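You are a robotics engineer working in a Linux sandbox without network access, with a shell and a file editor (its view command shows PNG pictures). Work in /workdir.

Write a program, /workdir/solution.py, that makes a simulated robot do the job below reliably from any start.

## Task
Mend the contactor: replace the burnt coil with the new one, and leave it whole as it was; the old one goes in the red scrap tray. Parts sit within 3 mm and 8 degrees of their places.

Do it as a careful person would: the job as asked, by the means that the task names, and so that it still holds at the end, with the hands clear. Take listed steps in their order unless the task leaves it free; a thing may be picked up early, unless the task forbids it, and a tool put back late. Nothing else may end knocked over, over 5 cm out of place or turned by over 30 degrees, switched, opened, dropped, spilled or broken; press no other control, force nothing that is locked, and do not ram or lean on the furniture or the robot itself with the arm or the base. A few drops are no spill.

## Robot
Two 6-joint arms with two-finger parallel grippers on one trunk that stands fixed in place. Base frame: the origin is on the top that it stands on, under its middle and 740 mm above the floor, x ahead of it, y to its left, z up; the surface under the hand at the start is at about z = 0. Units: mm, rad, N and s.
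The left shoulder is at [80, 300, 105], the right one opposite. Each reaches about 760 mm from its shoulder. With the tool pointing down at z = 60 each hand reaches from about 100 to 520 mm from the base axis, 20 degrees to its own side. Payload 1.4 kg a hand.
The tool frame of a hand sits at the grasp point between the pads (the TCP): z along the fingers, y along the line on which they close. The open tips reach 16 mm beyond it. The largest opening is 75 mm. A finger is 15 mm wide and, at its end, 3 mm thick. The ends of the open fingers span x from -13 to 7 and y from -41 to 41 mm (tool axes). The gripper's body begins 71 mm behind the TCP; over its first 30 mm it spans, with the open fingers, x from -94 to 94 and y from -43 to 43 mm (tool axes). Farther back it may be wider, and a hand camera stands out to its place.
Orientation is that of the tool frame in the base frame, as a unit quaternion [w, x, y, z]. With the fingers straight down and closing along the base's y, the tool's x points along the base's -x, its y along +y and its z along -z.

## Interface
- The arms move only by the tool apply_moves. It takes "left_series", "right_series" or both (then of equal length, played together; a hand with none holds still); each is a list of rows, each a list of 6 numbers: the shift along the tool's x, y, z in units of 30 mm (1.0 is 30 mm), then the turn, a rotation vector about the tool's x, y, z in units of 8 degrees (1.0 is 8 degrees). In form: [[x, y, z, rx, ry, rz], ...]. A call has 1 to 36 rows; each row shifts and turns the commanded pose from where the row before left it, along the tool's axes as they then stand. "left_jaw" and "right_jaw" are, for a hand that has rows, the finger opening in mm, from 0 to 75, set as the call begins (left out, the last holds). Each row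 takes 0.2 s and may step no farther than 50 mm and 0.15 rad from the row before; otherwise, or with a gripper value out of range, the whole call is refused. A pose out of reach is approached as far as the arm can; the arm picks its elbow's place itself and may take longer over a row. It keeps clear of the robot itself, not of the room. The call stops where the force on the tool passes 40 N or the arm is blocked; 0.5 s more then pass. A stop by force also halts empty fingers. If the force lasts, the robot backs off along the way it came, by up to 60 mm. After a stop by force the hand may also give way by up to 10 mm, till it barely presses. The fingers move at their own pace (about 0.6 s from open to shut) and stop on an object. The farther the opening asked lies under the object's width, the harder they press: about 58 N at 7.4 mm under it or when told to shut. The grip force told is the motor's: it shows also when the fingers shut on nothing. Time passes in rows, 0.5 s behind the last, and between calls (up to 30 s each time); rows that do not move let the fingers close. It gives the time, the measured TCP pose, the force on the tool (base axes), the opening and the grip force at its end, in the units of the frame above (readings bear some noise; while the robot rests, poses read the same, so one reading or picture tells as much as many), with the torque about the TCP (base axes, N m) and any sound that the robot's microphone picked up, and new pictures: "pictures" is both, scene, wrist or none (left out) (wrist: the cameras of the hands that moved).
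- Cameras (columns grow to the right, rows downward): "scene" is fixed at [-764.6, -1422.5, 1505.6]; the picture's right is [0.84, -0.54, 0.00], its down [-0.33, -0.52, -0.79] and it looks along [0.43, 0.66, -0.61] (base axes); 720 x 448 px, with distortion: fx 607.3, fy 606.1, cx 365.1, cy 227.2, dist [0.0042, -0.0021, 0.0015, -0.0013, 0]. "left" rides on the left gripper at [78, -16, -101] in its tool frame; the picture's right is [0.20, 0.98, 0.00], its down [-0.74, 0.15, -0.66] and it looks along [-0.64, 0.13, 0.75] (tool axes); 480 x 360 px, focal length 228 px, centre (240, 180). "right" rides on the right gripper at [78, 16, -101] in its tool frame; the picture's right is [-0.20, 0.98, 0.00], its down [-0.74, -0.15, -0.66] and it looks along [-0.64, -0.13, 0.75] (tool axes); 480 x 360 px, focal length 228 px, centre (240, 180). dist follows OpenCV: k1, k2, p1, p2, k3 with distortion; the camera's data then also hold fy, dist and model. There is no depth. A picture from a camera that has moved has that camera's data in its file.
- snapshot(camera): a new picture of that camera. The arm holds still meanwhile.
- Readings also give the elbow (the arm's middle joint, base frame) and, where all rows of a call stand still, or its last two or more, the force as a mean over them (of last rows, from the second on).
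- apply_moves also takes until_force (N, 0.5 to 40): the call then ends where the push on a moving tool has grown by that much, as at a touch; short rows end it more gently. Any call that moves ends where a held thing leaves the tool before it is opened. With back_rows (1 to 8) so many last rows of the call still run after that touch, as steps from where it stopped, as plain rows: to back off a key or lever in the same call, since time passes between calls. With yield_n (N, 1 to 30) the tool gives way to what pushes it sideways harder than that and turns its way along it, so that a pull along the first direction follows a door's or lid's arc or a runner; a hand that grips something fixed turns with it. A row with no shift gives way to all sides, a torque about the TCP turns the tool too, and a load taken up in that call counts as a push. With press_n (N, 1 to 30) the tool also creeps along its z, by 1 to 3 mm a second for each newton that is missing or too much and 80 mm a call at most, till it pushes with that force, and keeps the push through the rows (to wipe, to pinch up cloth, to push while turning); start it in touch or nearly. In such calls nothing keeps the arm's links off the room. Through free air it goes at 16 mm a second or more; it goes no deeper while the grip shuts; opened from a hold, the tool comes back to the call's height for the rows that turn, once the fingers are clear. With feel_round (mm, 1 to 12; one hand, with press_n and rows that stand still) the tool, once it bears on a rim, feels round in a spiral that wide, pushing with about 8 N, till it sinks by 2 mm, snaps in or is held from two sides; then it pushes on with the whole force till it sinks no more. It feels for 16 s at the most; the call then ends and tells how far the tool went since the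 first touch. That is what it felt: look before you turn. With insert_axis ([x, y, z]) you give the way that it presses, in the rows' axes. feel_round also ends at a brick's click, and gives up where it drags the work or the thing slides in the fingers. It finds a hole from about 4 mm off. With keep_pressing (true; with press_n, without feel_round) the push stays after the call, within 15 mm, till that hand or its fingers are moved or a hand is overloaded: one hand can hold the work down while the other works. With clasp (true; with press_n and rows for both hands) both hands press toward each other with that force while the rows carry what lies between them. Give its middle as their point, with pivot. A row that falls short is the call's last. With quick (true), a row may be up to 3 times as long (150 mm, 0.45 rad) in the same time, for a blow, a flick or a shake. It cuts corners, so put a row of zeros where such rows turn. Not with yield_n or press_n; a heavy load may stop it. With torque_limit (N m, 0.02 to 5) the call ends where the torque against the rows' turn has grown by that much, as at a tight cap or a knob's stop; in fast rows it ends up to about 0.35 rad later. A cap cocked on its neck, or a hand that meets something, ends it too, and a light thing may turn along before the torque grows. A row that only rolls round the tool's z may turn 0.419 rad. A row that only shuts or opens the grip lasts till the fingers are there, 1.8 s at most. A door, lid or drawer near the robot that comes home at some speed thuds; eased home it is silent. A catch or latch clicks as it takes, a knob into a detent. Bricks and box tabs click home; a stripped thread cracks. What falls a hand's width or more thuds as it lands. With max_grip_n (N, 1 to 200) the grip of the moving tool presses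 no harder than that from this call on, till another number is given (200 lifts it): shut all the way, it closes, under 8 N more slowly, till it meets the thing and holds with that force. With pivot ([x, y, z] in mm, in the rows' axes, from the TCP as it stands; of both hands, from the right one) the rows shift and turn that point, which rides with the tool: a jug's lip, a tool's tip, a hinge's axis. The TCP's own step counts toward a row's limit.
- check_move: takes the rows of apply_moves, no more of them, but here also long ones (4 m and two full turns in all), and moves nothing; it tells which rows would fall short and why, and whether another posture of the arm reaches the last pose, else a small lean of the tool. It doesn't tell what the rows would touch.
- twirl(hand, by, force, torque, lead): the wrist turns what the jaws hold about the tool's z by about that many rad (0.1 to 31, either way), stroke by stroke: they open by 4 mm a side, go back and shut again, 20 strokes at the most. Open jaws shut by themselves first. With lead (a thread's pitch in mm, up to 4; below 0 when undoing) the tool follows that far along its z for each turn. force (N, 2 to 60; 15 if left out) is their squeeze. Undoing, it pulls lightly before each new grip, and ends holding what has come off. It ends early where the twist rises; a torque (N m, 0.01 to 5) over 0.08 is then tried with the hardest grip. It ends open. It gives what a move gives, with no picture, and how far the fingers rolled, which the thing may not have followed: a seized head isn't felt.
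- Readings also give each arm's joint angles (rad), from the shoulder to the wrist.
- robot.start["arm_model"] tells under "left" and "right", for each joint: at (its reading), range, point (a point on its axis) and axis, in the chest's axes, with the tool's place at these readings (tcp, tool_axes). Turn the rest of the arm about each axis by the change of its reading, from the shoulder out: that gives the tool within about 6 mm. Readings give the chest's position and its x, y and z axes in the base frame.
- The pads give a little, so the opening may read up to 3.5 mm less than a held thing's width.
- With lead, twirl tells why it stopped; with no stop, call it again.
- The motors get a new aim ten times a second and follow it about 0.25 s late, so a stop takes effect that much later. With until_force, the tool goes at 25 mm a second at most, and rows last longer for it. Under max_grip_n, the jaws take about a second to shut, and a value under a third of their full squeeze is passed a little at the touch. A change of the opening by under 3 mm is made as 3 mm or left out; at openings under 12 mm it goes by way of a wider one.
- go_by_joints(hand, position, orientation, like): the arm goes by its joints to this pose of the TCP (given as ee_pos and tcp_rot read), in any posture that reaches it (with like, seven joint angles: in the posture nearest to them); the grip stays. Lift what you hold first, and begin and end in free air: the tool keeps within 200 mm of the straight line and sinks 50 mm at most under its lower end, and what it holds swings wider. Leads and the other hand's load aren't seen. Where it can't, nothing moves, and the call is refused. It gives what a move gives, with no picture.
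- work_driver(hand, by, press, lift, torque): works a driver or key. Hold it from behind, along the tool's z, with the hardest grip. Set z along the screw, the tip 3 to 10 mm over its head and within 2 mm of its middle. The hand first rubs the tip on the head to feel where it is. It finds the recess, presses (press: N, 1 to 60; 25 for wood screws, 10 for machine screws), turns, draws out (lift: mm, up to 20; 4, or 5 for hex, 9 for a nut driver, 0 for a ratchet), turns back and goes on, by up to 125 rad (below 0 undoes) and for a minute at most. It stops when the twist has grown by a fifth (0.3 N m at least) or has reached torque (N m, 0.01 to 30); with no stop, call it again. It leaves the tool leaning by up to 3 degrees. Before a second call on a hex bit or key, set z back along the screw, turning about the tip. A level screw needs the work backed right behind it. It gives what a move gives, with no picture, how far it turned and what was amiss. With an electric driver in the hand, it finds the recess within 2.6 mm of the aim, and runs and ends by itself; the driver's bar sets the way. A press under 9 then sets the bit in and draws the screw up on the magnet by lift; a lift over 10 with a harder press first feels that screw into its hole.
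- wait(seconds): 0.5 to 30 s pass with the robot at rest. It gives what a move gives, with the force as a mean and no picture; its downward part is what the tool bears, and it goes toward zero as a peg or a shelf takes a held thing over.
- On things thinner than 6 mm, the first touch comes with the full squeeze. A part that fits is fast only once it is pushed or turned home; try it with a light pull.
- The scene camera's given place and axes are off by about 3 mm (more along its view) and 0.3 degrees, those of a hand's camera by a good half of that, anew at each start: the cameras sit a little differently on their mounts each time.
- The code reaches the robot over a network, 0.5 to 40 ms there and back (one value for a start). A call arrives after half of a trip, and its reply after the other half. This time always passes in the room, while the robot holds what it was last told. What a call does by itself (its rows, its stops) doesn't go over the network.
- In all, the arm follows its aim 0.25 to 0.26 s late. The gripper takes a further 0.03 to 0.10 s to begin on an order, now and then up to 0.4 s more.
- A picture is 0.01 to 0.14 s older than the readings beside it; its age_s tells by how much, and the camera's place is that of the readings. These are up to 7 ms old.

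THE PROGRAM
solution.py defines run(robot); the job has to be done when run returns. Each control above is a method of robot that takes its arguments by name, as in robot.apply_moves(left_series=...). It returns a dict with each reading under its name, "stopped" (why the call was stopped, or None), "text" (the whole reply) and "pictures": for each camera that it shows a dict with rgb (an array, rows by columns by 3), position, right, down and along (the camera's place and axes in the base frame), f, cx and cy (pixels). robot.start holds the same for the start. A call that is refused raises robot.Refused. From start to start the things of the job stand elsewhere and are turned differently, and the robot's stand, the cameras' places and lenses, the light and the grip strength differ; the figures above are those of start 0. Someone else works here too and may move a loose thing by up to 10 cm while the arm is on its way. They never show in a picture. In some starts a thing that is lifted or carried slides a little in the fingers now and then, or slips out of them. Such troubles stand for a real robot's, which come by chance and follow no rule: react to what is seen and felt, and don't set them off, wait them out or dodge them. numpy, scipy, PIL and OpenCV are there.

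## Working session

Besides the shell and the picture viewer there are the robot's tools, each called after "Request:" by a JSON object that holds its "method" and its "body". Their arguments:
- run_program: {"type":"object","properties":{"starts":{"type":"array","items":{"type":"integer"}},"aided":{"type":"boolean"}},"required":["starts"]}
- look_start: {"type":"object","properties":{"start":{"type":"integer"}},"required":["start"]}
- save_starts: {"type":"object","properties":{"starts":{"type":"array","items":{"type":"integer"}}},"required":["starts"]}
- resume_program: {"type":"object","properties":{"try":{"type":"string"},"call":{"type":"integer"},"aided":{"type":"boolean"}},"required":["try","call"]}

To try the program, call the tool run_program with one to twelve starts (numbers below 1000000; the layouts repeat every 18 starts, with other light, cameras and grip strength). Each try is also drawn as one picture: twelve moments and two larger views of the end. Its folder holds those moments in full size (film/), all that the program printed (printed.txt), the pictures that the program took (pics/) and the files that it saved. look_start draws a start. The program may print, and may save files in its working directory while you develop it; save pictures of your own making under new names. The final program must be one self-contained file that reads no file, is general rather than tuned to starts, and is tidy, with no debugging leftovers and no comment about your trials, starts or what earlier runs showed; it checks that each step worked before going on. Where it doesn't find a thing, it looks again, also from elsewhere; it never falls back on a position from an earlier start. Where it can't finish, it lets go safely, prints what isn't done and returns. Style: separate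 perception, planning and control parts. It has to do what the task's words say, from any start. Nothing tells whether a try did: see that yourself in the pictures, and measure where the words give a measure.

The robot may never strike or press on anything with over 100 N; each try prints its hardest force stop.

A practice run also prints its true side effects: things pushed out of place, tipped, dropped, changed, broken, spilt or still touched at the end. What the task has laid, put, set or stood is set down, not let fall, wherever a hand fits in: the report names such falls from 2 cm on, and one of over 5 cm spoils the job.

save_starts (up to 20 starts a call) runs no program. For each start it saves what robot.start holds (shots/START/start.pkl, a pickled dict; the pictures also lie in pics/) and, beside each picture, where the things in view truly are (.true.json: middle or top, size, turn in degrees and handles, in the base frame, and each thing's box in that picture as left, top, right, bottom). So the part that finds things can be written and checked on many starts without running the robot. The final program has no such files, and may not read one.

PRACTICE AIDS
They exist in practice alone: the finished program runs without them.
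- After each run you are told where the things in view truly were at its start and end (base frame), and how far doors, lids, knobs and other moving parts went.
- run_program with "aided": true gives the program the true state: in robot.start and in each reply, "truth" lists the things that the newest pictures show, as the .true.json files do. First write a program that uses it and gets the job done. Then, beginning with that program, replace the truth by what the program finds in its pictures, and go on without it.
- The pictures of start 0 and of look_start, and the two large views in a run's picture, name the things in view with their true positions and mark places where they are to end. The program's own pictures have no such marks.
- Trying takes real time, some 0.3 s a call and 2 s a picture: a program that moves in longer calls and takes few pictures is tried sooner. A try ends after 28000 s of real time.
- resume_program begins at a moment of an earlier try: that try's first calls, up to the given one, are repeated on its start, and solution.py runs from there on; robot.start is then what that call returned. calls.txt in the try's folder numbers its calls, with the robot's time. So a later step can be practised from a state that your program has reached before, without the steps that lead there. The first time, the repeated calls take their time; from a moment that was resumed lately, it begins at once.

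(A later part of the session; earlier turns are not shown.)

```bash
cd /workdir && sed -n 1,420p src/2_perception.py
```

```text
# =============================================================================
# Perception
# =============================================================================

def tone(rgb):
    """Colours as brightness and two hues, on a log scale where lighting only adds."""
    level = np.log(np.asarray(rgb, np.float32) + 15)
    red, green, blue = np.moveaxis(level, -1, 0)
    return np.stack([level.mean(-1), red - green, blue - green], -1)


def bell(values, mean, spread):
    """A normal density, but for a constant factor."""
    spread = np.asarray(spread, np.float32)
    return np.exp(-.5 * (((values - mean) / spread) ** 2).sum(-1)) / spread.prod()


TONES = tone([colour for colour, _, _ in MATERIALS.values()])
TONE_SPREADS = np.array([(light, hue, hue) for _, light, hue in MATERIALS.values()], np.float32)
GLARE = np.array([.45 if name in GLOSSY else .1 for name in MATERIALS], np.float32)[:, None, None]

# pose: where the model fits; quality: share of its edges that the picture shows;
# information: inverse covariance of a twist about the model's centre; support: edge points used.
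Match = namedtuple('Match', 'pose quality information support')


def reported_camera(picture):
    return pose_from_axes([picture[k] for k in ('right', 'down', 'along')], picture['position'])


def scatter(turn, shift, axes=np.eye(3)):
    """The covariance of a twist with these spreads about and along some axes."""
    frame = np.kron(np.eye(2), axes)
    spread = np.r_[np.broadcast_to(turn, 3), np.broadcast_to(shift, 3)]
    return frame @ np.diag(spread ** 2.) @ frame.T


def about(centre):
    """The matrix that restates a twist about the origin as one about a centre."""
    return np.block([[np.eye(3), np.zeros((3, 3))], [np.cross(centre, np.eye(3)), np.eye(3)]])


def entries(eye, rays, body):
    """For each solid of a body and each ray: at how many ray lengths it enters, or inf."""
    eye = apply(inv(body.pose), eye).astype(np.float32)
    planes = body.shape.planes.transpose(1, 0, 2)
    height = np.float32(body.slack) - planes[..., :3] @ eye - planes[..., 3]
    slope = planes[..., :3] @ (rays @ body.pose[:3, :3]).astype(np.float32).T
    reach = height[..., None] / np.where(np.abs(slope) < 1e-9, np.float32(1e-9), slope)
    enter = np.where(slope < 0, reach, 0).max(0)
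    leave = np.where(slope >= 0, reach, np.inf).min(0)
    return np.where(enter < leave, enter, np.inf)


def cast(eye, rays, bodies):
    """Depth and material of what rays meet of some bodies: inf and the bench if nothing."""
    depths = np.vstack([np.full(len(rays), np.inf)]
                       + [entries(eye, rays, body._replace(slack=0)) for body in bodies])
    materials = np.concatenate([[BENCH]] + [body.shape.materials for body in bodies])
    return depths.min(0), materials[depths.argmin(0)]


class View:
    """A picture, the pose of its camera, and the robot's parts that may block it."""

    def __init__(self, picture, camera, blockers, doubt=np.zeros((6, 6))):
        self.camera, self.eye, self.blockers = camera, camera[:3, 3], blockers
        self.doubt = doubt      # covariance of the camera's pose, as a twist about the origin
        self.anchored = False   # whether that pose has been corrected by this very picture
        self.focal = np.array([picture['f'], picture.get('fy', picture['f'])])
        self.middle = np.array([picture['cx'], picture['cy']]) - .5
        self.size = np.array(picture['rgb'].shape[1::-1])
        image = np.asarray(picture['rgb'], np.float32)
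        if picture.get('dist') is not None:
            lens = np.r_[np.c_[np.diag(self.focal), self.middle], [[0, 0, 1]]]
            image = cv2.undistort(image, lens, np.array(picture['dist'], float))
        self.image = cv2.GaussianBlur(image, (0, 0), .6)

    def doubt_at(self, point):
        """How far off a thing at a point may seem, for the camera's pose not being known."""
        return about(point) @ self.doubt @ about(point).T

    def project(self, points):
        """Pixels and depths of points."""
        local = (points - self.eye) @ self.camera[:3, :3]
        pixels = local[..., :2] / np.maximum(local[..., 2:], 1) * self.focal + self.middle
        return pixels, local[..., 2]

    def rays(self, pixels):
        plane = (pixels - self.middle) / self.focal
        return np.c_[plane, np.ones(len(plane))] @ self.camera[:3, :3].T

    def inside(self, pixels):
        return ((pixels > 2) & (pixels < self.size - 3)).all(-1)

    def colours(self, pixels):
        where = pixels.astype(np.float32)
        return cv2.remap(self.image, where[..., 0], where[..., 1], cv2.INTER_CUBIC,
                         borderMode=cv2.BORDER_REPLICATE).clip(0)

    def sees(self, points, others):
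        """Which points lie in the picture with nothing in front of them."""
        pixels, depth = self.project(points)
        seen = (depth > 20) & self.inside(pixels)
        for body in [*others, *self.blockers]:
            seen[seen] = (entries(self.eye, points[seen] - self.eye, body) >= 1).all(0)
        return seen

    def paint(self, rate):
        """A picture of values that are worked out from the rays of every fourth pixel."""
        pixels = np.mgrid[2:self.size[0]:4, 2:self.size[1]:4].T
        values = np.float32(rate(self.rays(pixels.reshape(-1, 2)))).T.reshape(*pixels.shape[:2], -1)
        return cv2.resize(values, tuple(self.size), interpolation=cv2.INTER_NEAREST)

    def blocked(self, others):
        """A mask of the pixels that the robot or some other bodies cover."""
        return self.paint(lambda rays: sum(np.isfinite(entries(self.eye, rays, body)).any(0)
                                           for body in [*others, *self.blockers])) > 0

    def lighting(self):
        """The picture's brightness and colour cast, told by how the bench looks in it."""
        pixels = np.mgrid[2:self.size[0]:4, 2:self.size[1]:4].T.reshape(-1, 2)
        rays = self.rays(pixels)
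        ground = self.eye + rays * self.eye[2] / np.maximum(-rays[:, 2:], 1e-3)
        near = (np.abs(ground[:, :2] - (250, 0)) < (300, 500)).all(1)
        tones = tone(self.image[pixels[near, 1], pixels[near, 0]]) - TONES[BENCH]
        tint = np.zeros(3)
        for spread in ((.5, .08, .1), (.4, .05, .07), (.3, .04, .05)):
            weight = np.exp(-.5 * (((tones - tint) / spread) ** 2).sum(1))
            tint = weight @ tones / (weight.sum() + 10)
        return tint.astype(np.float32)

    @cached_property
    def odds(self):
        """Per material and pixel, the log odds that the pixel shows that material."""
        tones = tone(self.image) - self.lighting()
        tones[self.image.min(2) > 240, 1:] = 0
        density = np.array([bell(tones, mean, spread) for mean, spread in zip(TONES, TONE_SPREADS)])
        for name, colour in SHEEN.items():
            density[list(MATERIALS).index(name)] += .4 * bell(tones, tone(colour), (.2, .11, .15))
        return np.log((1 - GLARE) * density / (.5 * density[BENCH] + 3) + GLARE).clip(max=2.5)


def edge_points(view, shape, frame, others):
    """Points on a model's visible edges, with normals, weights and the materials beside them."""
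    ends = apply(frame, shape.edges)
    span = np.linalg.norm(np.diff(view.project(ends)[0], axis=1)[:, 0], axis=1)
    counts = np.clip(np.round((span - 1.5) / 2.5), 0, 150).astype(int)
    edge = np.repeat(np.arange(len(ends)), counts)
    rank = np.arange(len(edge)) - np.repeat(np.cumsum(counts) - counts, counts)
    along = ends[edge, 1] - ends[edge, 0]
    points = ends[edge, 0] + along * ((rank + .8) / (counts[edge] + .6))[:, None]
    seen = view.sees(points, [Body(shape, frame, -.25), *others])
    points, along, edge = points[seen], along[seen], edge[seen]
    pixels = view.project(points)[0]
    tangents = view.project(points + .01 * along)[0] - pixels
    normals = tangents[:, ::-1] * (-1, 1) / np.linalg.norm(tangents, axis=1, keepdims=True)

    # Edges that run side by side in the picture blur together, and those that coincide count once.
    pairs = cKDTree(pixels).query_pairs(2.8, output_type='ndarray')
    i, j = np.r_[pairs, pairs[:, ::-1]].T
    gap = np.abs(((pixels[i] - pixels[j]) * normals[i]).sum(1))
    near = (edge[i] != edge[j]) & (np.abs((normals[i] * normals[j]).sum(1)) > .9) & (gap < 2.2)
    weights = 1 / (1 + np.bincount(i[near], minlength=len(points)) / 2)
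    weights[i[near & (gap > .4)]] /= 2

    beside = np.r_[pixels - 1.3 * normals, pixels + 1.3 * normals]
    sides = cast(view.eye, view.rays(beside), [Body(shape, frame), *others, *view.blockers])[1]
    return points, normals, weights, sides.reshape(2, -1)


def edge_evidence(view, pixels, normals, sides, reach):
    """Offsets along the normals at which the picture has an edge, and how well each one fits."""
    steps = np.arange(-reach - 2, reach + 2.01, .5)
    across = pixels[:, None] + steps[:, None] * normals[:, None]
    tangents = (normals[:, ::-1] * (1, -1))[:, None]
    profile = sum(view.colours(across + k * tangents) for k in (-1.2, 0, 1.2)) / 3
    slope = np.linalg.norm(profile[:, 4:-2] - profile[:, 2:-4], axis=2)
    before, peak, after = slope[:, :-2], slope[:, 1:-1], slope[:, 2:]
    bend = np.minimum(before - 2 * peak + after, -1e-6)
    offsets = steps[4:-4] + np.clip(.25 * (before - after) / bend, -.3, .3)
    strength = ((peak >= after) & (peak > before)) * peak ** 2 / (peak ** 2 + 64)

    tones = tone(profile)
    jump = tones[:, 7:-1] - tones[:, 1:-7]
    expected = (TONES[sides[1]] - TONES[sides[0]])[:, None]
    spread = np.hypot(*TONE_SPREADS[sides])[:, None] * (1, .8, .8) + .15 * np.abs(expected)
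    jump, expected = jump / spread, expected / spread
    scale = np.clip((jump * expected).sum(2) / ((expected ** 2).sum(2) + 1e-6), .6, 1.2)
    likeness = np.exp(-.5 * ((jump - scale[..., None] * expected) ** 2).sum(2))
    unknown_ground = np.where((sides == BENCH).any(0), .2, .05)[:, None]
    return offsets, strength * np.minimum(1, unknown_ground + 1.5 * likeness)


def fit(view, shape, guess, doubt, others=(), reaches=(4, 2.5, 1.5), twist=np.zeros(6)):
    """Pull a model from a guess, known with some doubt, onto the picture's edges."""
    centre, prior = apply(guess, shape.centre), inv(doubt)
    for reach in reaches:
        frame = twisted(guess, twist, centre)
        points, normals, weights, sides = edge_points(view, shape, frame, others)
        if len(points) < 10:
            return Match(guess, 0., np.zeros((6, 6)), 0.)
        model, pixels = apply(inv(frame), points), view.project(points)[0]
        offsets, evidence = edge_evidence(view, pixels, normals, sides, reach)
        for blur in reach * np.array([.5, .45, .4, .3, .25, .25]):
            points = apply(twisted(guess, twist, centre), model)
            moved, depth = view.project(points)
            misses = offsets - ((moved - pixels) * normals).sum(1, keepdims=True)
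            votes = evidence * np.exp(-.5 * (misses / blur) ** 2)
            best = np.arange(len(points)), votes.argmax(1)
            trust = weights * votes[best] * evidence[best] / (votes.sum(1) + .15)
            trust /= (2.5 * blur) ** 2
            slope = np.c_[normals * view.focal, -(normals * (moved - view.middle)).sum(1)]
            slope = slope / depth[:, None] @ view.camera[:3, :3].T
            jacobian = np.c_[np.cross(points - centre - twist[3:], slope), slope]
            information = jacobian.T @ (jacobian * trust[:, None])
            step = np.linalg.solve(information + prior,
                                   jacobian.T @ (trust * misses[best]) - prior @ twist)
            twist = np.r_[rotvec(rot(step[:3]) @ rot(twist[:3])), twist[3:] + step[3:]]
    shown = (evidence * np.exp(-.5 * (misses / .7) ** 2)).max(1)
    return Match(twisted(guess, twist, centre), weights @ shown / weights.sum(),
                 information, weights.sum())


def track(view, shape, guess, doubt, others=(), tries=8):
    """Fit a model from its guessed pose and from some poses round it, and keep the best."""
    twists = np.random.default_rng(0).multivariate_normal(np.zeros(6), doubt, tries)
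    matches = [fit(view, shape, guess, doubt, others, twist=twist)
               for twist in [np.zeros(6), *twists]]
    centre = apply(guess, shape.centre)

    def merit(match):
        twist = twist_between(guess, match.pose, centre)
        return match.quality - .004 * twist @ np.linalg.solve(doubt, twist)

    return max(matches, key=merit)


def fit_jointly(views, shape, guess, doubt, others):
    """Fit a model to one view after the other, each of which adds to what is known of its pose."""
    matches = []
    for view in views:
        centre = apply(guess, shape.centre)
        seeming = doubt + view.doubt_at(centre)
        match = fit(view, shape, guess, seeming, others, (6, 4, 2.5, 1.5))
        twist = doubt @ np.linalg.solve(seeming, twist_between(guess, match.pose, centre))
        noise = 2 * inv(match.information + inv(scatter(10, 3000)))
        guess, doubt = twisted(guess, twist, centre), doubt - doubt @ inv(seeming + noise) @ doubt
        matches.append(match)
    support = np.array([match.support for match in matches])
    quality = support @ [match.quality for match in matches] / (support.sum() + 1e-6)
    return matches[-1]._replace(quality=quality, support=support.sum())


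SIGHTS = Rotation.random(600, 0).as_matrix()   # frames whose z are directions from all round


@lru_cache
def aspects(shape):
    """For each of the sights, points with their materials: 120 on a shape, and 40 just round it."""
    cells, found = np.argwhere(np.ones((26, 26))), []
    for sight in SIGHTS:
        outline = (shape.corners - shape.centre) @ sight[:, :2]
        spots = outline.min(0) + (cells / cells.max() * 1.2 - .1) * np.ptp(outline, axis=0)
        eye = shape.centre + 3000 * sight[:, 2]
        rays = shape.centre + spots @ sight[:, :2].T - eye
        depth, materials = cast(eye, rays, [Body(shape)])
        hit = np.isfinite(depth)
        gap, nearest = cKDTree(cells[hit]).query(cells)
        materials[~hit] = np.bincount(materials[hit]).argmax()
        chosen = [np.flatnonzero(mask)[np.linspace(0, mask.sum() - 1, count).astype(int)]
                  for mask, count in ((hit, 120), ((gap > 1.1) & (gap < 3), 40))]
        found.append(np.c_[eye + rays * depth[hit][nearest, None], materials][np.r_[*chosen]])
    return np.float32(found)[..., :3], np.int16(found)[..., 3]


class ColourMatcher:
    """Rates poses of a model by the colours that one view has there.

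    Other bodies are masked out, but for the ground: those on which the thing may lie."""

    def __init__(self, view, shape, others, ground):
        self.view, self.shape = view, shape
        depth, behind = view.paint(lambda rays: cast(view.eye, rays, ground)).transpose(2, 0, 1)
        explained = np.take_along_axis(view.odds, behind.astype(int)[None], 0).clip(0)
        odds = (view.odds - explained * (behind != BENCH)) * ~view.blocked(others)
        self.odds, self.depth = np.pad(odds, ((0, 0), (1, 1), (1, 1))), np.pad(depth, 1)

    def rate(self, frames):
        """The mean log odds of the model's colours at some poses, less those just round it."""
        if len(frames) > 2000:
            return np.concatenate([self.rate(half) for half in np.array_split(frames, 2)])
        towards = (self.view.eye - apply(frames, self.shape.centre[None])) @ frames[:, :3, :3]
        sight = (towards[:, 0] @ SIGHTS[:, :, 2].T).argmax(1)
        points, materials = (values[sight] for values in aspects(self.shape))
        pixels, depth = self.view.project(apply(frames, points))
        column, row = np.moveaxis(np.clip(pixels + 1.5, 0, self.view.size + 1).astype(int), 2, 0)
        odds = self.odds[materials, row, column] * (depth > 1) * (depth < self.depth[row, column] + 5)
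        return odds[:, :120].mean(1) - odds[:, 120:].clip(0).mean(1) / 2


class Terrain:
    """The heights of the bench and of some bodies on it."""

    def __init__(self, bodies):
        self.heights = np.zeros((1200, 1200), np.float32)
        solids = [apply(body.pose, solid) for body in bodies for solid in body.shape.solids]
        for solid in sorted(solids, key=lambda solid: solid[:, 2].max()):
            cv2.fillConvexPoly(self.heights, cv2.convexHull(self._cells(solid)), solid[:, 2].max())

    @staticmethod
    def _cells(points):
        return (points[..., :2] / 1.5 + 600.5).clip(0, 1199).astype(np.int32)

    def settle(self, shape, frames):
        """The poses in which a shape comes to rest if it is lowered from some poses and let tip."""
        if len(frames) > 2000:
            return np.concatenate([self.settle(shape, half) for half in np.array_split(frames, 2)])
        turns, middles = frames[:, :3, :3].copy(), apply(frames, shape.mass_centre[None])
        todo = np.arange(len(frames))
        for step in (0, .25, .2, .2, .15, .1, .07, .05, .03, .02, .01, .005, 0):
            arms = (shape.skin - shape.mass_centre) @ turns[todo].transpose(0, 2, 1)
            column, row = np.moveaxis(self._cells(middles[todo] + arms), 2, 0)
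            needs = self.heights[row, column] - arms[..., 2]
            level, give = needs.max(1, keepdims=True), 6 * step + .03
            load = np.exp((needs - level) / give)[..., None]
            load, arms = load / load.sum(1, keepdims=True), arms[..., :2]
            prop = (load * arms).sum(1, keepdims=True)
            stiffness = (load * (arms - prop)).transpose(0, 2, 1) @ (arms - prop) / give
            lean = np.linalg.solve(stiffness + np.eye(2), prop.transpose(0, 2, 1))[..., 0]
            lean *= np.minimum(1, step / (np.linalg.norm(lean, axis=1, keepdims=True) + 1e-9))
            turns[todo] = rot(np.c_[lean[:, 1], -lean[:, 0], 0 * level]) @ turns[todo]
            moved, middles[todo, :, 2] = np.abs(middles[todo, :, 2] - level)[:, 0], level
            todo = todo if len(todo) < len(frames) or step else todo[moved > .5]
            if not len(todo):
                break
        return pose(turns, middles[:, 0] - turns @ shape.mass_centre)


def grid(step, reach):
    """Level shifts on a square grid, up to so many steps each way."""
    line = np.arange(-reach, reach + 1) * step
    return np.array([(x, y, 0) for x in line for y in line])


def turns(degrees):
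    """Upright poses over the origin, at some headings."""
    return upright(yaw=np.radians(degrees))


def strewn(middle, radius, stances=np.eye(4)[None], yaw=0, swing=np.pi):
    """Some stances, strewn all over a disc, at headings that lie within a swing of a yaw."""
    count = int(np.clip(radius ** 2 / 5, 300, 12000) * np.sqrt(len(stances)))
    area, bearing, turn = np.random.default_rng(0).random((3, count))
    x, y = radius * np.sqrt(area) * [np.cos(2 * np.pi * bearing), np.sin(2 * np.pi * bearing)]
    places = upright(middle[0] + x, middle[1] + y, 0, yaw + swing * (2 * turn - 1))
    return places @ np.resize(stances, places.shape)


class Sighting(namedtuple('Sighting', 'score match')):
    """A place where a model fits, with the scores of its colours and of its edges."""

    @property
    def merit(self):
        quality, support = self.match.quality, self.match.support
        return min(self.score, 2.5) + 6 * quality * support / (support + 30)


class Search:
    """Looks for a model in some views: first by its colours, then by its edges.

    If a ground is given, the thing may lie anyhow on those bodies or on the bench."""

    # How a thing may be off a pose that it was tried in: the spreads of its turn and of its shift.
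    ON_THE_BENCH = scatter((.006, .006, .12), (12, 12, 1.5))
    PERCHED = scatter((.1, .1, .12), (6, 6, 4))

    def __init__(self, views, shape, others, ground=()):
        self.views, self.shape, self.bodies = views, shape, [*others, *ground]
        self.matchers = [ColourMatcher(view, shape, others, ground) for view in views]
        self.terrain = Terrain(ground) if ground else None
        self.step, self.swing = min(shape.size / 12, 15), 15 / shape.size   # of a small variation
        self.random = np.random.default_rng(0)

    def _rate(self, frames):
        return sum(matcher.rate(frames) for matcher in self.matchers)

    def _settle(self, frames):
        return self.terrain.settle(self.shape, frames) if self.terrain else frames

    def _shaken(self, frames, count, spread):
        """Variants of each of some poses. The first variant is the pose itself."""
        x, y, yaw = spread * self.random.normal(size=(3, count, 1)) * (np.arange(count) > 0)[:, None]
        middles = apply(frames, self.shape.centre[None])[:, 0].T
        places = upright(middles[0] + self.step * x, middles[1] + self.step * y, 0, self.swing * yaw)
        return self._settle((places @ upright(*-middles[:2]) @ frames).reshape(-1, 4, 4))

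    def _leaders(self, frames, count):
        """The best of some poses: no two alike, and not all in one place."""
        scores, chosen = self._rate(frames), []
        middles, axes = apply(frames, self.shape.centre[None])[:, 0], frames[:, :3, :3]
        for _ in range(count):
            best = scores.argmax()
            apart, agree = np.linalg.norm(middles - middles[best], axis=1), (axes * axes[best]).sum(1)
            scores[apart < self.shape.size] -= .5 / count
            scores[(apart < 2.4 * self.step) & (agree[:, 2] > .9)
                   & (np.abs(agree[:, 0]) > np.cos(2 * self.swing))] = -np.inf
            chosen.append(frames[best])
        return np.array(chosen)

    def breed(self, seeds, count):
        """The poses in which the colours fit best, bred from some seeds."""
        frames = self._leaders(self._settle(seeds), 3 * count)
        for spread in (1, .6, .3):
            trials = self._shaken(frames, 30, spread)
            best = self._rate(trials).reshape(30, -1).argmax(0)
            frames = trials.reshape(30, -1, 4, 4)[best, np.arange(len(frames))]
        return self._leaders(frames, count)
```

```bash
cd /workdir && sed -n 420,730p src/2_perception.py
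```

```text
        return self._leaders(frames, count)

    def _sightings(self, score, frame):
        """A lying thing is fitted to all views jointly; for a standing one, any view will do."""
        flat = any(np.abs((frame - stance)[2] * (15, 15, 15, 1)).max() < .7
                   for stance in self.shape.stances) if self.terrain else True
        doubt = self.ON_THE_BENCH if flat else self.PERCHED
        return [Sighting(score, fit_jointly(views, self.shape, frame, doubt, self.bodies))
                for views in ([self.views] if self.terrain else [[view] for view in self.views])]

    def locate(self, seeds, hints=()):
        """The best sighting. Hints are poses that are tried as they are."""
        frames = np.array([*self.breed(seeds, 14 if self.terrain else 7), *hints])
        found = [Sighting(-9, Match(np.eye(4), 0, None, 0))]
        for score, frame in zip(self._rate(frames), frames):
            found += self._sightings(score, frame) if score > -.5 else []
        best = max(found, key=lambda sighting: sighting.merit)
        for frame in self._shaken(best.match.pose[None], 8, 1) if best.merit > 0 else ():
            found += self._sightings(best.score, frame if self.terrain else levelled(frame))
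        return max(found, key=lambda sighting: sighting.merit)


class Calibration:
    """A Kalman filter for the contactor's place and the errors of the joints and cameras.

    The contactor is fixed to the bench, so each picture of it tells where that camera is."""

    CONTACTOR = slice(0, 3)
    CAMERA = {'scene': slice(3, 9), 'left': slice(9, 15), 'right': slice(15, 21)}
    ARM = {'left': slice(21, 27), 'right': slice(27, 33)}

    def __init__(self):
        mount, arm = [.004] * 3 + [1.5] * 3, [.022, .012, .016, .025, .03, .045]
        spreads = [.2, 30, 30] + [.006] * 3 + [4] * 3 + 2 * mount + 2 * arm
        self.state, self.covariance = np.zeros(33), np.diag(np.square(spreads))

    @property
    def contactor(self):
        yaw, x, y = self.state[self.CONTACTOR]
        return upright(x, y, 0, yaw)

    def put_contactor(self, frame):
        self.state[self.CONTACTOR] = heading(frame), *frame[:2, 3]

    def joint_errors(self, side):
        return self.state[self.ARM[side]]

    def loosen(self, side, travel):
        """Play and sag change the joints' errors, the more the farther they have turned."""
        index = np.r_[self.ARM[side]]
        self.covariance[index, index] += (.001 + .003 * np.minimum(travel / .1, 1)) ** 2

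    def camera(self, name, nominal, arm=None):
        """A camera's true pose, and the twist about the origin that each unknown gives it."""
        effect, frame = np.zeros((6, 33)), nominal
        if arm is not None:
            tool, points, axes = arm
            effect[:, self.ARM[name]] = np.c_[axes, np.cross(points, axes)].T
            frame = tool @ nominal
        effect[:, self.CAMERA[name]] = about(-frame[:3, 3]) @ np.kron(np.eye(2), frame[:3, :3])
        return frame @ twisted(np.eye(4), self.state[self.CAMERA[name]], np.zeros(3)), effect

    def seeming(self, effect, centre):
        """The twist about a centre by which each unknown seems to move the contactor."""
        jacobian = -about(centre) @ effect
        jacobian[2:5, self.CONTACTOR] += np.eye(3)
        return jacobian

    def update(self, jacobian, twist, match):
        """Take in that the contactor was seen off its place. Tells whether that is believable."""
        noise = inv(match.information + inv(scatter(1, 300))) * 2 + scatter(.0008, .12)
        expected = jacobian @ self.covariance @ jacobian.T + noise
        if twist @ np.linalg.solve(expected, twist) > 300 * match.quality ** 3 + match.support / 20:
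            return False
        gain = self.covariance @ jacobian.T @ inv(expected)
        self.state += gain @ twist
        self.covariance -= gain @ expected @ gain.T
        return True


class World:
    """What is where, as far as the pictures have shown.

    A part is seated in the contactor, loose at a known pose, lost since some pose, or in a hand."""

    def __init__(self):
        self.calibration = Calibration()
        self.contactor_found = False
        self.seated = ('burnt coil', *MENDED[1:])
        self.loose, self.lost = {}, {}
        self.tumbled = set()   # things that were lost sight of, and may lie any way up since
        self.shunned = []      # places on the bench that turned out not to be free

    def seat(self, name):
        return raised(self.calibration.contactor, PARTS[name].seat)

    def pose(self, name):
        return self.seat(name) if name in self.seated else self.loose[name]

    def forget(self, name):
        self.seated = tuple(part for part in self.seated if part != name)
        self.loose.pop(name, None)
        self.lost.pop(name, None)

    def lose(self, name, last):
        self.forget(name)
        self.lost[name] = last
        self.tumbled |= {name} & set(PARTS)

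    def put(self, name, frame):
        """Note a loose thing's pose. It looks the same turned half round: the nearer way counts."""
        last = self.loose.get(name, self.lost.get(name, frame))
        self.forget(name)
        self.loose[name] = max(frame, frame @ upright(yaw=np.pi),
                               key=lambda way: np.sum(way[:3, :3] * last[:3, :3]))

    def contactor(self, but=None):
        seated = tuple(part for part in self.seated if part != but)
        return Body(contactor_shape(seated), self.calibration.contactor, .8)

    def body(self, name):
        if name == 'contactor':
            return self.contactor()
        return Body(SHAPES[name], self.loose[name], 8 if name == 'leaflet' else 2)

    def bodies(self, *but):
        """All known things, but for the named ones."""
        bodies = [self.body(name) for name in self.loose if name not in but]
        if self.contactor_found and 'contactor' not in but:
            bodies.append(self.contactor(*set(but) & set(self.seated)))
        return bodies

    def holders(self):
        """The known things that a part may be in or on."""
        return ['contactor'] + ['scrap tray'] * ('scrap tray' in self.loose)

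    def place_of(self, name, frame=None):
        """What a part is in, over or against: the 'contactor', the 'scrap tray' or the 'bench'."""
        points = apply(self.pose(name) if frame is None else frame,
                       lattice(SHAPES[name].low, SHAPES[name].high, 15))
        for place in self.holders():
            shape, frame, _ = self.body(place)
            if (np.abs(apply(inv(frame), points)[:, :2]) < shape.high[:2] + 3).all(1).any():
                return place
        return 'bench'

    def astray(self, name):
        """Whether a loose part lies anyhow, rather than standing upright on the bare bench."""
        return name in PARTS and name in self.loose and (
            slant(self.loose[name]) > .12 or self.loose[name][2, 3] > 12
            or self.place_of(name) != 'bench')

    def in_tray(self, name):
        if name not in self.loose or 'scrap tray' not in self.loose:
            return False
        local = inv(self.loose['scrap tray']) @ self.loose[name]
        return bool((np.abs(apply(local, SHAPES[name].centre)) < (62, 47, 34)).all())


class Eyes:
    """Takes pictures and keeps the world up to date with them."""

    def __init__(self, robot, world, hands):
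        self.robot, self.world, self.hands = robot, world, hands
        self.calibration = world.calibration

    def picture(self, name):
        return self.robot.snapshot(camera=name)['pictures'][name]

    def view(self, name, picture=None):
        """A camera's view, its pose corrected by the contactor wherever that shows."""
        picture = picture or self.picture(name)
        view, effect = self._view(name, picture)
        if self.world.contactor_found and self._calibrate(view, effect):
            view, _ = self._view(name, picture)
            view.anchored = True
        return view

    def _view(self, name, picture):
        own = self.hands.get(name)
        if own is None:
            camera, effect = self.calibration.camera(name, reported_camera(picture))
        else:
            camera, effect = self.calibration.camera(name, own.mount, own.arm.chain(own.joints))
        blockers = [Body(MAST), Body(FEET, slack=-3)]
        for hand in self.hands.values():
            blockers += hand.bodies(2)[1:] if hand is own else hand.bodies(4)
        view = View(picture, camera, blockers, effect @ self.calibration.covariance @ effect.T)
        return view, effect

    def _calibrate(self, view, effect):
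        shape, frame, _ = self.world.contactor()
        centre, others = apply(frame, shape.centre), self.world.bodies('contactor')
        jacobian = self.calibration.seeming(effect, centre)
        doubt = jacobian @ self.calibration.covariance @ jacobian.T + scatter(.003, .7)
        blur = np.sqrt(np.trace(doubt[3:, 3:])) * view.focal[0] / max(view.project(centre)[1], 90)
        if blur < 5:
            match = track(view, shape, frame, 2 * doubt, others, 2)
        else:
            match = track(view, shape, frame, 2 * doubt, others, 8)
            seeds = strewn(centre, 60, yaw=heading(frame), swing=.1)
            for place in Search([view], shape, others).breed(seeds, 3):
                twist = twist_between(frame, place, centre)
                rival = fit(view, shape, frame, 2 * doubt, others, (8, 6, 4, 2.5, 1.5), twist)
                match = max(match, rival, key=lambda m: m.quality)
        return (match.quality > .42 and match.support > 50 and self.calibration.update(
            jacobian, twist_between(frame, match.pose, centre), match))

    # ---- finding things. Each method tells whether the thing shows, and notes where it is.

    def find_contactor(self, views):
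        search = Search(views, self.world.contactor().shape, self.world.bodies())
        score, match = search.locate(strewn((270, 0), 380, swing=np.pi / 2))
        if score > .4 and match.quality > .45:
            self.calibration.put_contactor(match.pose)
            self.world.contactor_found = True
        return self.world.contactor_found

    def find_leaflet(self, views):
        score, match = Search(views, SHAPES['leaflet'], ()).locate(strewn((480, 0), 330, swing=1.1))
        if score > .5 and match.quality > .4:
            self.world.loose['leaflet'] = match.pose
        return 'leaflet' in self.world.loose

    def _accept(self, name, sighting, least):
        if sighting.merit > least and sighting.match.quality > .3:
            self.world.put(name, sighting.match.pose)
            return True
        return False

    def find_standing(self, name, views, middle, radius, least=2.4, **headings):
        """Look round a point for a thing that stands on the bench."""
        hints = [self.world.loose[name]] if name in self.world.loose else []
        search = Search(views, SHAPES[name], self.world.bodies(name))
        return self._accept(name, search.locate(strewn(middle, radius, **headings), hints), least)

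    def find_fallen(self, name, views, middle, radius, least=3.4):
        """Look round a point for a part that may lie any way up, also on or in other things."""
        world, shape = self.world, SHAPES[name]
        hints = [world.loose[name]] if name in world.loose else []
        if np.linalg.norm((world.seat(name)[:3, 3] - middle)[:2]) < radius + 10:
            hints += [raised(world.seat(name), height) for height in (0, 7, 14, 25)]
        stances = [stance for stance in shape.stances if stance[2, :2].sum() >= 0]
        leaflet = [world.body(thing) for thing in {'leaflet'} & set(world.loose)]
        ground = [body._replace(slack=0) for body in world.bodies(name, 'leaflet')]
        seeds = strewn(middle, radius, np.array(stances))
        return self._accept(name, Search(views, shape, leaflet, ground).locate(seeds, hints), least)

    def find_again(self, name, view):
        """Look for a loose thing where it was, then as far round as it may have been moved."""
        known = self.world.loose[name]
        middle = apply(known, SHAPES[name].centre)
        if name in self.world.tumbled or self.world.astray(name):
            return self.find_fallen(name, [view], middle, 20, 2.8)
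        return (self.find_standing(name, [view], middle, 25, 3.9, yaw=heading(known), swing=.25)
                or self.find_standing(name, [view], middle, 160, 3))

    # ---- close looks

    def refine(self, name, view):
        """Correct the pose of a loose part that has only just been seen."""
        known = self.world.loose[name]
        turn = .04 if self.world.astray(name) else (.006, .006, .04)
        doubt = scatter(turn, 2.5) + view.doubt_at(known[:3, 3]) / 4
        match = track(view, SHAPES[name], known, doubt, self.world.bodies(name))
        if match.quality > .35 and match.support > 50:
            self.world.put(name, match.pose)

    def sits(self, name, view):
        """Whether a part shows in its seat."""
        seat = self.world.seat(name)
        match = track(view, SHAPES[name], seat, scatter(.03, 2), self.world.bodies(name))
        twist = twist_between(seat, match.pose, apply(seat, SHAPES[name].centre))
        return (match.quality > .3 and np.linalg.norm(twist[:3]) < .1
                and np.abs(twist[3:]).max() < 3.2)

    def measure_held(self, hand, view):
        """Update where the held part is in the fingers. Tells whether it shows there."""
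        shape, tool, others = SHAPES[hand.load], hand.pose, self.world.bodies()
        firm = scatter((.008, .012, .008), (1.2, 1.2, 1), tool[:3, :3])
        loose = scatter((.012, .05, .012), (2.5, 1.5, 2.5), tool[:3, :3])
        view.blockers = [body for body in view.blockers if body.shape is not shape]
        match = track(view, shape, tool @ hand.gripped_at, firm, others, 4)
        slides = [track(view, shape, hand.held_pose, loose, others)]
        if slides[0].quality < .5:
            down = backed(tool, -1)[:3, 3] - tool[:3, 3]
            slides += [fit(view, shape, twisted(hand.held_pose, np.r_[turn * tool[:3, 1], slide * down],
                                                tool[:3, 3]), loose, others)
                       for slide in range(0, 28, 3) for turn in (-.3, -.15, 0, .15, .3)]
        slid = max(slides, key=lambda m: m.quality)
        if slid.quality > max(match.quality + .1, .28):
            match, hand.gripped_at = slid, inv(tool) @ slid.pose
        if match.quality > .28:
            hand.load_pose = inv(tool) @ match.pose
        view.blockers.append(Body(shape, hand.held_pose, 3))
        return match.quality > .28

    def bare(self, view, name, frame):
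        """Whether the bench is bare where a part is to stand and round it, as far as that shows."""
        shape = SHAPES[name]
        points = apply(frame, lattice(shape.low - 15, shape.high + 15, 7)) * (1, 1, 0)
        pixels = view.project(points[view.sees(points, self.world.bodies())])[0]
        column, row = pixels.round().astype(int).T
        return (view.odds[BENCH, row, column] < -1.8).sum() < .12 * len(pixels) + 20
```

```bash
cd /workdir && cat src/3_planning.py
```

```text
# =============================================================================
# Planning
# =============================================================================

# pose: that of the tool in the part's frame; width: that of the part between the fingers.
Grip = namedtuple('Grip', 'cost pose width')
# target: the pose in which the part is to be left; place: what it is then in or on.
Plan = namedtuple('Plan', 'cost hand grip target place')


def ranked(options):
    """The possible ones of some grips or plans, cheapest first."""
    return sorted((option for option in options if option.cost < np.inf), key=lambda o: o.cost)


# ---- keeping clear

def gaps(points, bodies, exact=False):
    """For each point, a lower bound on its distance from the nearest of some bodies."""
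    points = np.asarray(points, np.float32)
    least = np.full(points.shape[:-1], np.inf, np.float32)
    for body in bodies:
        local = apply(inv(body.pose).astype(np.float32), points.reshape(-1, 3)).T
        for planes in body.shape.planes if exact else body.shape.bulk:
            gap = (planes[:, :3] @ local + planes[:, 3:]).max(0) - body.slack
            least = np.minimum(least, gap.reshape(least.shape))
    return least


@lru_cache
def hand_outline(opening, fine=False):
    """Balls (x, y, z, radius in the tool frame) that outline a hand."""
    points = [np.unique(gripper_shape(opening).corners, axis=0),
              lattice((-90, -46, -64), (8, 46, -64), 12 if fine else 33)]
    if fine:
        z, far, *faces = np.transpose(FINGER[::-1])
        points.append([(x, side * (opening / 2 + np.interp(level, z, y)), level)
                       for level, y, side in product(range(16, -60, -4), faces, (-1, 1))
                       for x in np.linspace(np.interp(level, z, far), 7, 6)])
    balls = [(80, 0, -105, 30), (40, 0, -112, 20), (-44, 0, -120, 42), (-44, 0, -170, 45)]
    return np.r_[np.pad(np.vstack(points), ((0, 0), (0, 1))), balls]


def clearance(arm, joints, outline, bodies):
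    """How far the hand and the forearm stay from some bodies, and from the bench."""
    tool, points, _ = arm.chain(joints)
    share = np.linspace(0, 1, 5)[:, None]
    forearm = points[..., 2:3, :] * (1 - share) + points[..., 3:4, :] * share
    centres = np.concatenate([apply(tool, outline[:, :3]), forearm], -2)
    radii = np.r_[outline[:, 3], [45] * 5]
    return (gaps(centres, bodies) - radii).min(-1), (centres[..., 2] - radii).min(-1)


def between(knots, count):
    """Evenly spaced postures on the straight pieces between knots (the second last axis)."""
    share = np.arange(1, count + 1)[:, None] / count
    pieces = knots[..., :-1, None, :] * (1 - share) + knots[..., 1:, None, :] * share
    return np.concatenate([knots[..., :1, :], pieces.reshape(knots.shape[:-2] + (-1, 6))], -2)


def detours(arm, start, goal):
    """Pairs of postures to pass through: over the straight way, at various heights."""
    line = between(np.array([start, goal]), 4)
    tools = arm.tool(line)
    low, high = sorted(tools[[0, -1], 2, 3])
    levels = np.array([low + 25, high, high + 20, high + 50])
    joints, room = arm.solve(np.array([[raised(tool, level - tool[2, 3]) for level in levels]
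                                       for tool in tools]))
    stops = [(i, joints[i, j]) for i, j in np.argwhere(room > .02)]
    return np.array([line[[1, 3]]] + [(a, b) for (i, a), (j, b) in product(stops, stops) if i < j])


def route(arm, start, goal, outline, bodies, cruise, laden):
    """A path of postures that keeps clear of some bodies, and at a cruising height over the bench.

    A load is carried no higher than need be."""
    def rate(vias):
        ends = np.ones((len(vias), 1, 1))
        paths = between(np.concatenate([ends * start, vias, ends * goal], 1), 12)
        clear, height = clearance(arm, paths, outline, bodies)
        steps = (np.linalg.norm(np.diff(arm.tool(paths)[..., :3, 3], axis=1), axis=2)
                 + 60 * np.linalg.norm(np.diff(paths, axis=1), axis=2))
        toll = (1 + (np.maximum(0, 32 - clear) / 9) ** 2 + (np.maximum(0, cruise - height) / 12) ** 2
                + laden * height / 60)
        costs = (steps * np.maximum(toll[:, 1:], toll[:, :-1])).sum(1)
        best = costs.argmin()
        return vias[best], paths[best], np.minimum(clear, height)[best], np.cumsum(np.r_[0, steps[best]])

    vias, random = detours(arm, start, goal), np.random.default_rng(0)
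    for spread in (.3, .25, .2, .15, .1, .07, .05, .03):
        best, path, clear, way = rate(vias)
        if (clear >= np.minimum(24, np.minimum(clear[0] + way / 5, clear[-1] + (way[-1] - way) / 5)) - 2).all():
            break
        shaken = best + spread * random.normal(size=(60, 2, 6)) * (1, 1, 1, 1, .5, 1)
        vias = np.r_[best[None], shaken.clip(*(arm.limits + (.06, -.06)).T)]
    if clear.min() < min(6, clear[0] - 4, clear[-1] - 4):
        raise Trouble('there is no clear way for the arm')
    return path


# ---- grips

def jaw_gap(width):
    """The opening with which the fingers go round something of that width."""
    return int(min(75, width + 18))


# For each axis of a part, the turn that makes fingers which close along y close along that axis.
ACROSS = {'x': rot([0, 0, np.pi / 2]), 'y': np.eye(3), 'z': rot([np.pi / 2, 0, 0])}


def usual_grips(name, for_contactor):
    """Grips from above on an upright part. A coil on the bench may be held either way."""
    part = PARTS[name]
    faces = part.faces[:2 if 'coil' in name and not for_contactor else 1]
    return [Grip(abs(tilt - 15) / 12, pose(ACROSS[axis], (0, 0, part.grip))
                 @ pointing_down(0, *np.radians([way, tilt])), width)
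            for (axis, width, _), way, tilt in product(faces, (0, 180), range(0, 41, 5))]


@lru_cache
def pinches(name):
    """Grips on a part from all round and of all depths. The more of the pads bears, the better."""
    shape, grips = SHAPES[name], []
    part, pad = [Body(shape, slack=0)], lattice((-28, 0, -13), (7, 0, 16), 2)
    pad = pad[pad[:, 0] > np.interp(pad[:, 2], *np.transpose(FINGER[::-1])[:2])]
    tries = np.array([pointing_down(0, *np.radians([way, tilt])) @ upright(-2, 0, depth - 16)
                      for way, tilt, depth in product((0, 180), range(0, 360, 6), range(-18, 19, 3))])
    for axis, width, middle in PARTS[name].faces:
        tools, outline = pose(ACROSS[axis], middle) @ tries, hand_outline(jaw_gap(width - 12), True)
        areas = np.min([4 * (gaps(apply(tools, pad + (0, y, 0)), part, True) < 0).sum(1)
                        for y in (1 - width / 2, width / 2 - 1)], 0)
        clear = (gaps(apply(tools, outline[:, :3]), part, True) - outline[:, 3]).min(1)
        levers = np.linalg.norm(apply(inv(tools), shape.mass_centre[None])[:, 0] - (2, 0, 8), axis=1)
        grips += [Grip(2 + (400 + 10 * lever) / area + 10 / (80 - width), tool, width)
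                  for tool, area, lever, free in zip(tools, areas, levers, clear > 2)
                  if free and area > 45]
    return grips


def cramp(name, grip, frame, bodies=()):
    """What it costs if the hand slants much, or has little room on its way down to a part at a pose."""
    tool, outline = frame @ grip.pose, hand_outline(jaw_gap(grip.width), True)
    tilt = np.pi - slant(tool)
    if tilt > 1:
        return np.inf
    points, foot = apply(tool, outline[:, :3]), SHAPES[name].levels(frame)[0]
    clear = (points[:, 2] - outline[:, 3]).min() - foot * (foot < 6)
    if bodies and clear > 2:
        way = [points, *(apply(backed(tool, back), outline[:, :3]) for back in (6, 14, 25))]
        clear = min(clear, (gaps(way, bodies, True) - outline[:, 3]).min() + 1)
    return 2 * tilt ** 2 + 15 / clear if clear > 2 else np.inf


def leaned(name, stance, grip):
    """A stance, or a pose that drops gently into it, if that spares the hand much slant."""
    shape, tool = SHAPES[name], stance @ grip.pose
    axis, excess = -np.sign(tool[2, 0]) * tool[:3, 1], np.pi - slant(tool) - .55
    if not .01 < excess < 1.1 or abs(axis[2]) > .2:
        return stance
    return shape.resting(rot(min(excess, .6 * shape.tipping(stance, axis)) * axis) @ stance[:3, :3])


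def leaving(name, grip, stance):
    """What it costs to leave a part in a stance from a grip."""
    frame = leaned(name, stance, grip)
    return cramp(name, grip, frame) + 3 * np.linalg.norm(frame[2, :3] - stance[2, :3])


@lru_cache
def righting_grips(name):
    """For each stance of a part, grips that bring it nearer to upright, with all the cost to come."""
    grips, stances = pinches(name), SHAPES[name].stances
    taking = np.array([[6 + grip.cost + cramp(name, grip, stance, [Body(SHAPES[name], stance)])
                        for grip in grips] for stance in stances])
    leave = np.array([[leaving(name, grip, stance) for grip in grips] for stance in stances])
    ahead = np.r_[0, [np.inf] * (len(stances) - 1)]
    for _ in range(4):
        totals = taking + (leave + ahead[:, None]).min(0)
        ahead[1:] = totals[1:].min(1)
    return [ranked(grip._replace(cost=cost) for grip, cost in zip(grips, row)) for row in totals]


def settled(name, frame, level):
    """The pose that a part drops into when it is let go, touching a level surface at that height."""
    shape = SHAPES[name]
    edge = shape.corners[apply(frame, shape.corners)[:, 2].argmin()]
    rest = Terrain(()).settle(shape, raised(frame, 50)[None])[0]
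    return upright(*(apply(frame, edge) - apply(rest, edge))[:2], level) @ rest


def distinct(plans, count):
    """For each hand, the first few of some plans whose grips differ in more than depth."""
    kinds = {}
    for plan in plans:
        turn = tuple((3 * plan.grip.pose[:3, :3]).round().ravel())
        kinds.setdefault(plan.hand, {}).setdefault(turn, plan)
    return [plan for kind in kinds.values() for plan in list(kind.values())[:count]]


def open_height(name, frame, tool):
    """How far over a tool pose its open fingers are well clear of a part."""
    return SHAPES[name].levels(frame)[1] - tool[2, 3] + 42


def likeliest_seat(misses):
    """How far off its seeming place a seat most likely is, given the offsets that missed it.

    The pictures tell least about x, as the camera looks that way."""
    offsets = grid(.5, 12)

    def catches(tries):
        return .9 * np.exp(-((np.reshape(tries, (-1, 1, 3)) - offsets)[..., :2] / 1.3) ** 4).prod(2)

    odds = bell(offsets, 0, (2.2, 1, 1)) * (1 - catches(misses)).prod(0)
    return offsets[(catches(offsets) @ odds).argmax()]


class Planner:
    """Chooses hands, grips, places and ways."""

    def __init__(self, world, hands):
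        self.world, self.hands = world, hands
        self.random = np.random.default_rng(0)
        self.whim = 0   # by how much costs are shaken, so that what has failed is not repeated
        self.refused = {side: [] for side in hands}   # tool poses that a hand cannot be taken to

    def _shaken(self, cost):
        return cost + self.whim * self.random.random()

    def obstacles(self, hand, *but, resting=False):
        """What a hand has to keep clear of; the other arm is where it is, or at rest."""
        bodies = self.world.bodies(*but) + [Body(MAST, slack=6), Body(FEET, slack=5)]
        for other in self.hands.values():
            if other is not hand:
                bodies += other.bodies(35, self.rest(other) if resting else None)
        return bodies

    # ---- postures and ways

    @staticmethod
    def rest(hand):
        """The posture in which an arm is out of the way."""
        position = hand.arm.foot + (150, 105 * HANDS[hand.side], 185)
        return hand.arm.solve(pointing_down(position, 0, .35))[0]

    @staticmethod
    def lookout(hand, inward):
        """The posture from which a hand's camera looks over the bench, turned inward."""
        side = HANDS[hand.side]
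        position = hand.arm.foot + (170 * np.cos(inward / 4), -side * 170 * np.sin(inward / 4), 185)
        return hand.arm.solve(pointing_down(position, -side * inward, .3))[0]

    def viewpoints(self, point):
        """Hands and postures from which a camera sees a point well: best first, no two alike."""
        found, chosen, point = [], [], np.array([*point[:2], 20])
        for hand in self.hands.values():
            bearing, bodies = np.arctan2(*(point - hand.arm.foot)[1::-1]), self.obstacles(hand, resting=True)
            for distance, pitch, swing in product((250, 310, 400, 520), (.2, .45, .7, .95), (-1, -.5, 0, .5, 1)):
                eye = point - distance * pointing_down(point, bearing + swing, pitch)[:3, 2]
                tool = pointing_down(eye, bearing + swing, pitch - .35) @ upright(*-hand.mount[:3, 3])
                joints, room = hand.arm.solve(tool)
                clear, height = clearance(hand.arm, joints, hand_outline(75), bodies)
                if room > .05 and clear > 20 and height > 110:
                    hidden = gaps(np.linspace(eye, point, 30)[:-4], self.world.bodies()).min() < 0
                    found.append((self._shaken(distance / 70 + pitch + 3 * hidden), hand, joints, eye))
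        for _, hand, joints, eye in sorted(found, key=lambda item: item[0]):
            if all(np.linalg.norm(eye - other) > 130 for _, _, other in chosen):
                chosen.append((hand, joints, eye))
        return [(hand, joints) for hand, joints, _ in chosen]

    def route(self, hand, goal, start=None):
        outline = hand_outline(round(hand.opening))
        if hand.load:
            load = apply(hand.load_pose, lattice(SHAPES[hand.load].low, SHAPES[hand.load].high, 35))
            outline = np.r_[outline, np.pad(load, ((0, 0), (0, 1)))]
        cruise = 130 if self.world.lost else 58
        return route(hand.arm, hand.joints if start is None else start, goal, outline,
                     self.obstacles(hand), cruise, bool(hand.load))

    def lift(self, name, frame, place):
        """How far a part at some pose has to rise to be clear of a place."""
        level = {'contactor': self.world.contactor(name).shape.high[2] + 15, 'scrap tray': 65}
        return max(30, level.get(place, 0) - SHAPES[name].levels(frame)[0])

    def escape(self, hand):
        """How far a laden hand has to rise for its load to be clear of what is under it."""
        name, frame = hand.load, hand.held_pose
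        level = {'contactor': self.world.contactor().shape.high[2] + 15, 'scrap tray': 65}
        return level.get(self.world.place_of(name, frame), 30) - SHAPES[name].levels(frame)[0]

    def hover(self, name, frame, grip, place):
        """How high over its grip on a part the hand comes and goes."""
        return max(self.lift(name, frame, place), open_height(name, frame, frame @ grip.pose))

    def dip(self, name, frame, grip, place):
        """The tool poses on the way down to a grip on a part, and up again."""
        height = self.hover(name, frame, grip, place)
        return [backed(frame @ grip.pose, back) for back in (height, 0, height)]

    def refuse(self, hand, tool):
        self.refused[hand.side].append(tool)

    # ---- grips and places

    def strain(self, hand, name, grips, frames, place):
        """For each grip and each pose of a part, how awkward it is there; inf where impossible."""
        tools = frames @ np.array([grip.pose for grip in grips])[:, None]
        height = min(self.hover(name, frames[0], grip, place) for grip in grips) + 8
        joints, room = hand.arm.solve(np.array([tools, raised(tools, height)]))
        cost, usable = np.full(tools.shape[:2], np.inf), room.min(0) > .03
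        for refused in self.refused[hand.side]:
            usable &= np.abs((tools - refused) * (100, 100, 100, 1)).max((2, 3)) > 12
        if usable.any():
            joints, room = joints[:, usable], room[:, usable].min(0)
            bodies = self.obstacles(hand, name, *{place} & {'contactor'}, resting=True)
            outline = hand_outline(jaw_gap(min(grip.width for grip in grips)))
            clear = clearance(hand.arm, joints, outline, bodies)[0].min(0)
            reach = np.linalg.norm(tools[usable, :2, 3] - hand.arm.foot[:2], axis=1)
            cost[usable] = np.where(clear > 2, (
                10 * np.maximum(0, .25 - room) + np.maximum(0, 30 - clear) ** 2 / 120
                + np.abs(joints[0, :, 5]) / 2 + np.abs(reach - 290) / 100
                + np.maximum(0, 210 - reach) / 20), np.inf)
        return cost

    def options(self, name, grips, frames, place):
        """The hands and grips that can serve one of some poses, as plans, best first."""
        plans = []
        for hand in self.hands.values() if grips else ():
            for grip, costs in zip(grips, self.strain(hand, name, grips, frames, place)):
                cost = self._shaken(grip.cost + costs.min())
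                plans.append(Plan(cost, hand, grip, frames[costs.argmin()], place))
        return ranked(plans)

    def targets(self, name, place):
        """The poses in which a part may end in the contactor or in the tray, and what each costs."""
        if place == 'contactor':
            frames = self.world.seat(name) @ np.array(turns((0, 180) if 'coil' in name else (0,)))
            return frames, np.zeros(len(frames))
        frames = np.array([upright(x, 0, TRAY_FLOOR) @ turn
                           for x, turn in product((-22, 0, 22), turns(range(0, 360, 30)))])
        return self.world.pose(place) @ frames, np.abs(frames[:, 0, 3]) / 20

    def spots(self, name):
        """Free poses for a part on the bench round the contactor, and what each costs."""
        middle = self.world.calibration.contactor[:3, 3]
        places = middle + grid(30, 11)
        distance = np.linalg.norm(places - middle, axis=1)
        bodies = self.world.bodies(name) + [Body(MAST, slack=70), Body(FEET, slack=25)]
        free = gaps(places + (0, 0, 5), bodies, True) - np.hypot(*SHAPES[name].high[:2])
        cost = distance / 100 + np.maximum(0, 45 - free) / 15
        for other in set(self.world.loose) & set(PARTS) - {name}:
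            apart = np.linalg.norm(places - self.world.loose[other][:3, 3], axis=1)
            cost += np.maximum(0, (170 if other == 'new coil' else 120) - apart) / 10
        for point in self.world.shunned:
            cost += np.maximum(0, 110 - np.linalg.norm(places - point, axis=1)) / 5
        keep = np.flatnonzero((free > 15) & (distance < 330) & (places[:, 0] > 60))
        headings = turns(range(0, 360, 30))
        frames = [upright(*place) @ turn for place, turn in product(places[keep], headings)]
        return np.array(frames).reshape(-1, 4, 4), np.repeat(cost[keep], len(headings))

    def setdowns(self, name, pickups, stance, onward=None):
        """Plans that follow some pickups by laying the part on the bench in a stance.

        If onward plans are given, one of their grips has to be able to take it from there."""
        places, costs = self.spots(name)
        plans = []
        if onward is not None:
            costs = costs + 5 + np.min([np.full(len(costs), np.inf)] + [
                plan.cost + self.strain(plan.hand, name, [plan.grip], places @ stance, 'bench')[0]
                for plan in distinct(onward, 2)], 0)
        places, costs = places[costs < np.inf], costs[costs < np.inf]
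        for pickup in distinct(pickups, 2) if len(places) else ():
            frames = places @ leaned(name, stance, pickup.grip)
            total = costs + self.strain(pickup.hand, name, [pickup.grip], frames, 'bench')[0]
            for _ in range(2):
                target = frames[total.argmin()]
                plans.append(pickup._replace(cost=pickup.cost + total.min(), target=target, place='bench'))
                total[np.linalg.norm(frames[:, :3, 3] - target[:3, 3], axis=1) < 70] = np.inf
        return plans

    def deliveries(self, name, place):
        """Plans that take an upright part to a place, or on the bench to where that is easier."""
        source, plans, onward = self.world.place_of(name), [], None
        pickups = self.options(name, usual_grips(name, source == 'contactor'),
                               self.world.pose(name)[None], source)
        if place != 'bench':
            (frames, costs), grips = self.targets(name, place), usual_grips(name, place == 'contactor')
            for pickup in pickups:
                if pickup.grip.width in [grip.width for grip in grips]:
                    total = costs + self.strain(pickup.hand, name, [pickup.grip], frames, place)[0]
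                    plans.append(pickup._replace(cost=pickup.cost + total.min(),
                                                 target=frames[total.argmin()], place=place))
            if min([plan.cost for plan in plans], default=np.inf) < 13:
                return ranked(plans)
            onward = self.options(name, grips, frames, place)[:1]
        return ranked(plans + self.setdowns(name, pickups, np.eye(4), onward))

    def rightings(self, name, pickups):
        """Plans that follow some pickups by standing the part upright, or a step nearer to that."""
        branches, plans = [], []
        for lying, (stance, grips) in enumerate(zip(SHAPES[name].stances, righting_grips(name))):
            usable = ranked(plan._replace(cost=plan.cost + leaving(name, plan.grip, stance))
                            for plan in pickups)
            onward = [Plan(grip.cost, hand, grip, None, 'bench')
                      for grip, hand in product(grips, self.hands.values())]
            if usable and onward:
                branches.append((usable[0].cost + onward[0].cost * bool(lying), usable, stance,
                                 onward if lying else None))
        for bound, *branch in sorted(branches, key=lambda branch: branch[0]):
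            if not plans or bound < plans[0].cost:
                plans = ranked(plans + self.setdowns(name, *branch))
        return plans

    def transfers(self, name, place):
        """Plans for taking a part to the 'bench', 'scrap tray' or 'contactor', or toward it."""
        plans = [] if self.world.astray(name) else self.deliveries(name, place)
        if plans or name in self.world.seated:
            return plans
        frame = self.world.pose(name)
        near = [body for body in self.world.bodies(name) if gaps([frame[:3, 3]], [body])[0] < 160]
        near.append(Body(SHAPES[name], frame))
        grips = ranked(grip._replace(cost=grip.cost + cramp(name, grip, frame, near))
                       for grip in usual_grips(name, True) + pinches(name))
        return self.rightings(name, self.options(name, grips, frame[None], self.world.place_of(name)))

    def unloadings(self, hand):
        """Plans for putting what a hand holds on the bench."""
        grip = Grip(0, inv(hand.load_pose), hand.load_width)
        return self.rightings(hand.load, [Plan(0, hand, grip, None, 'bench')])
```

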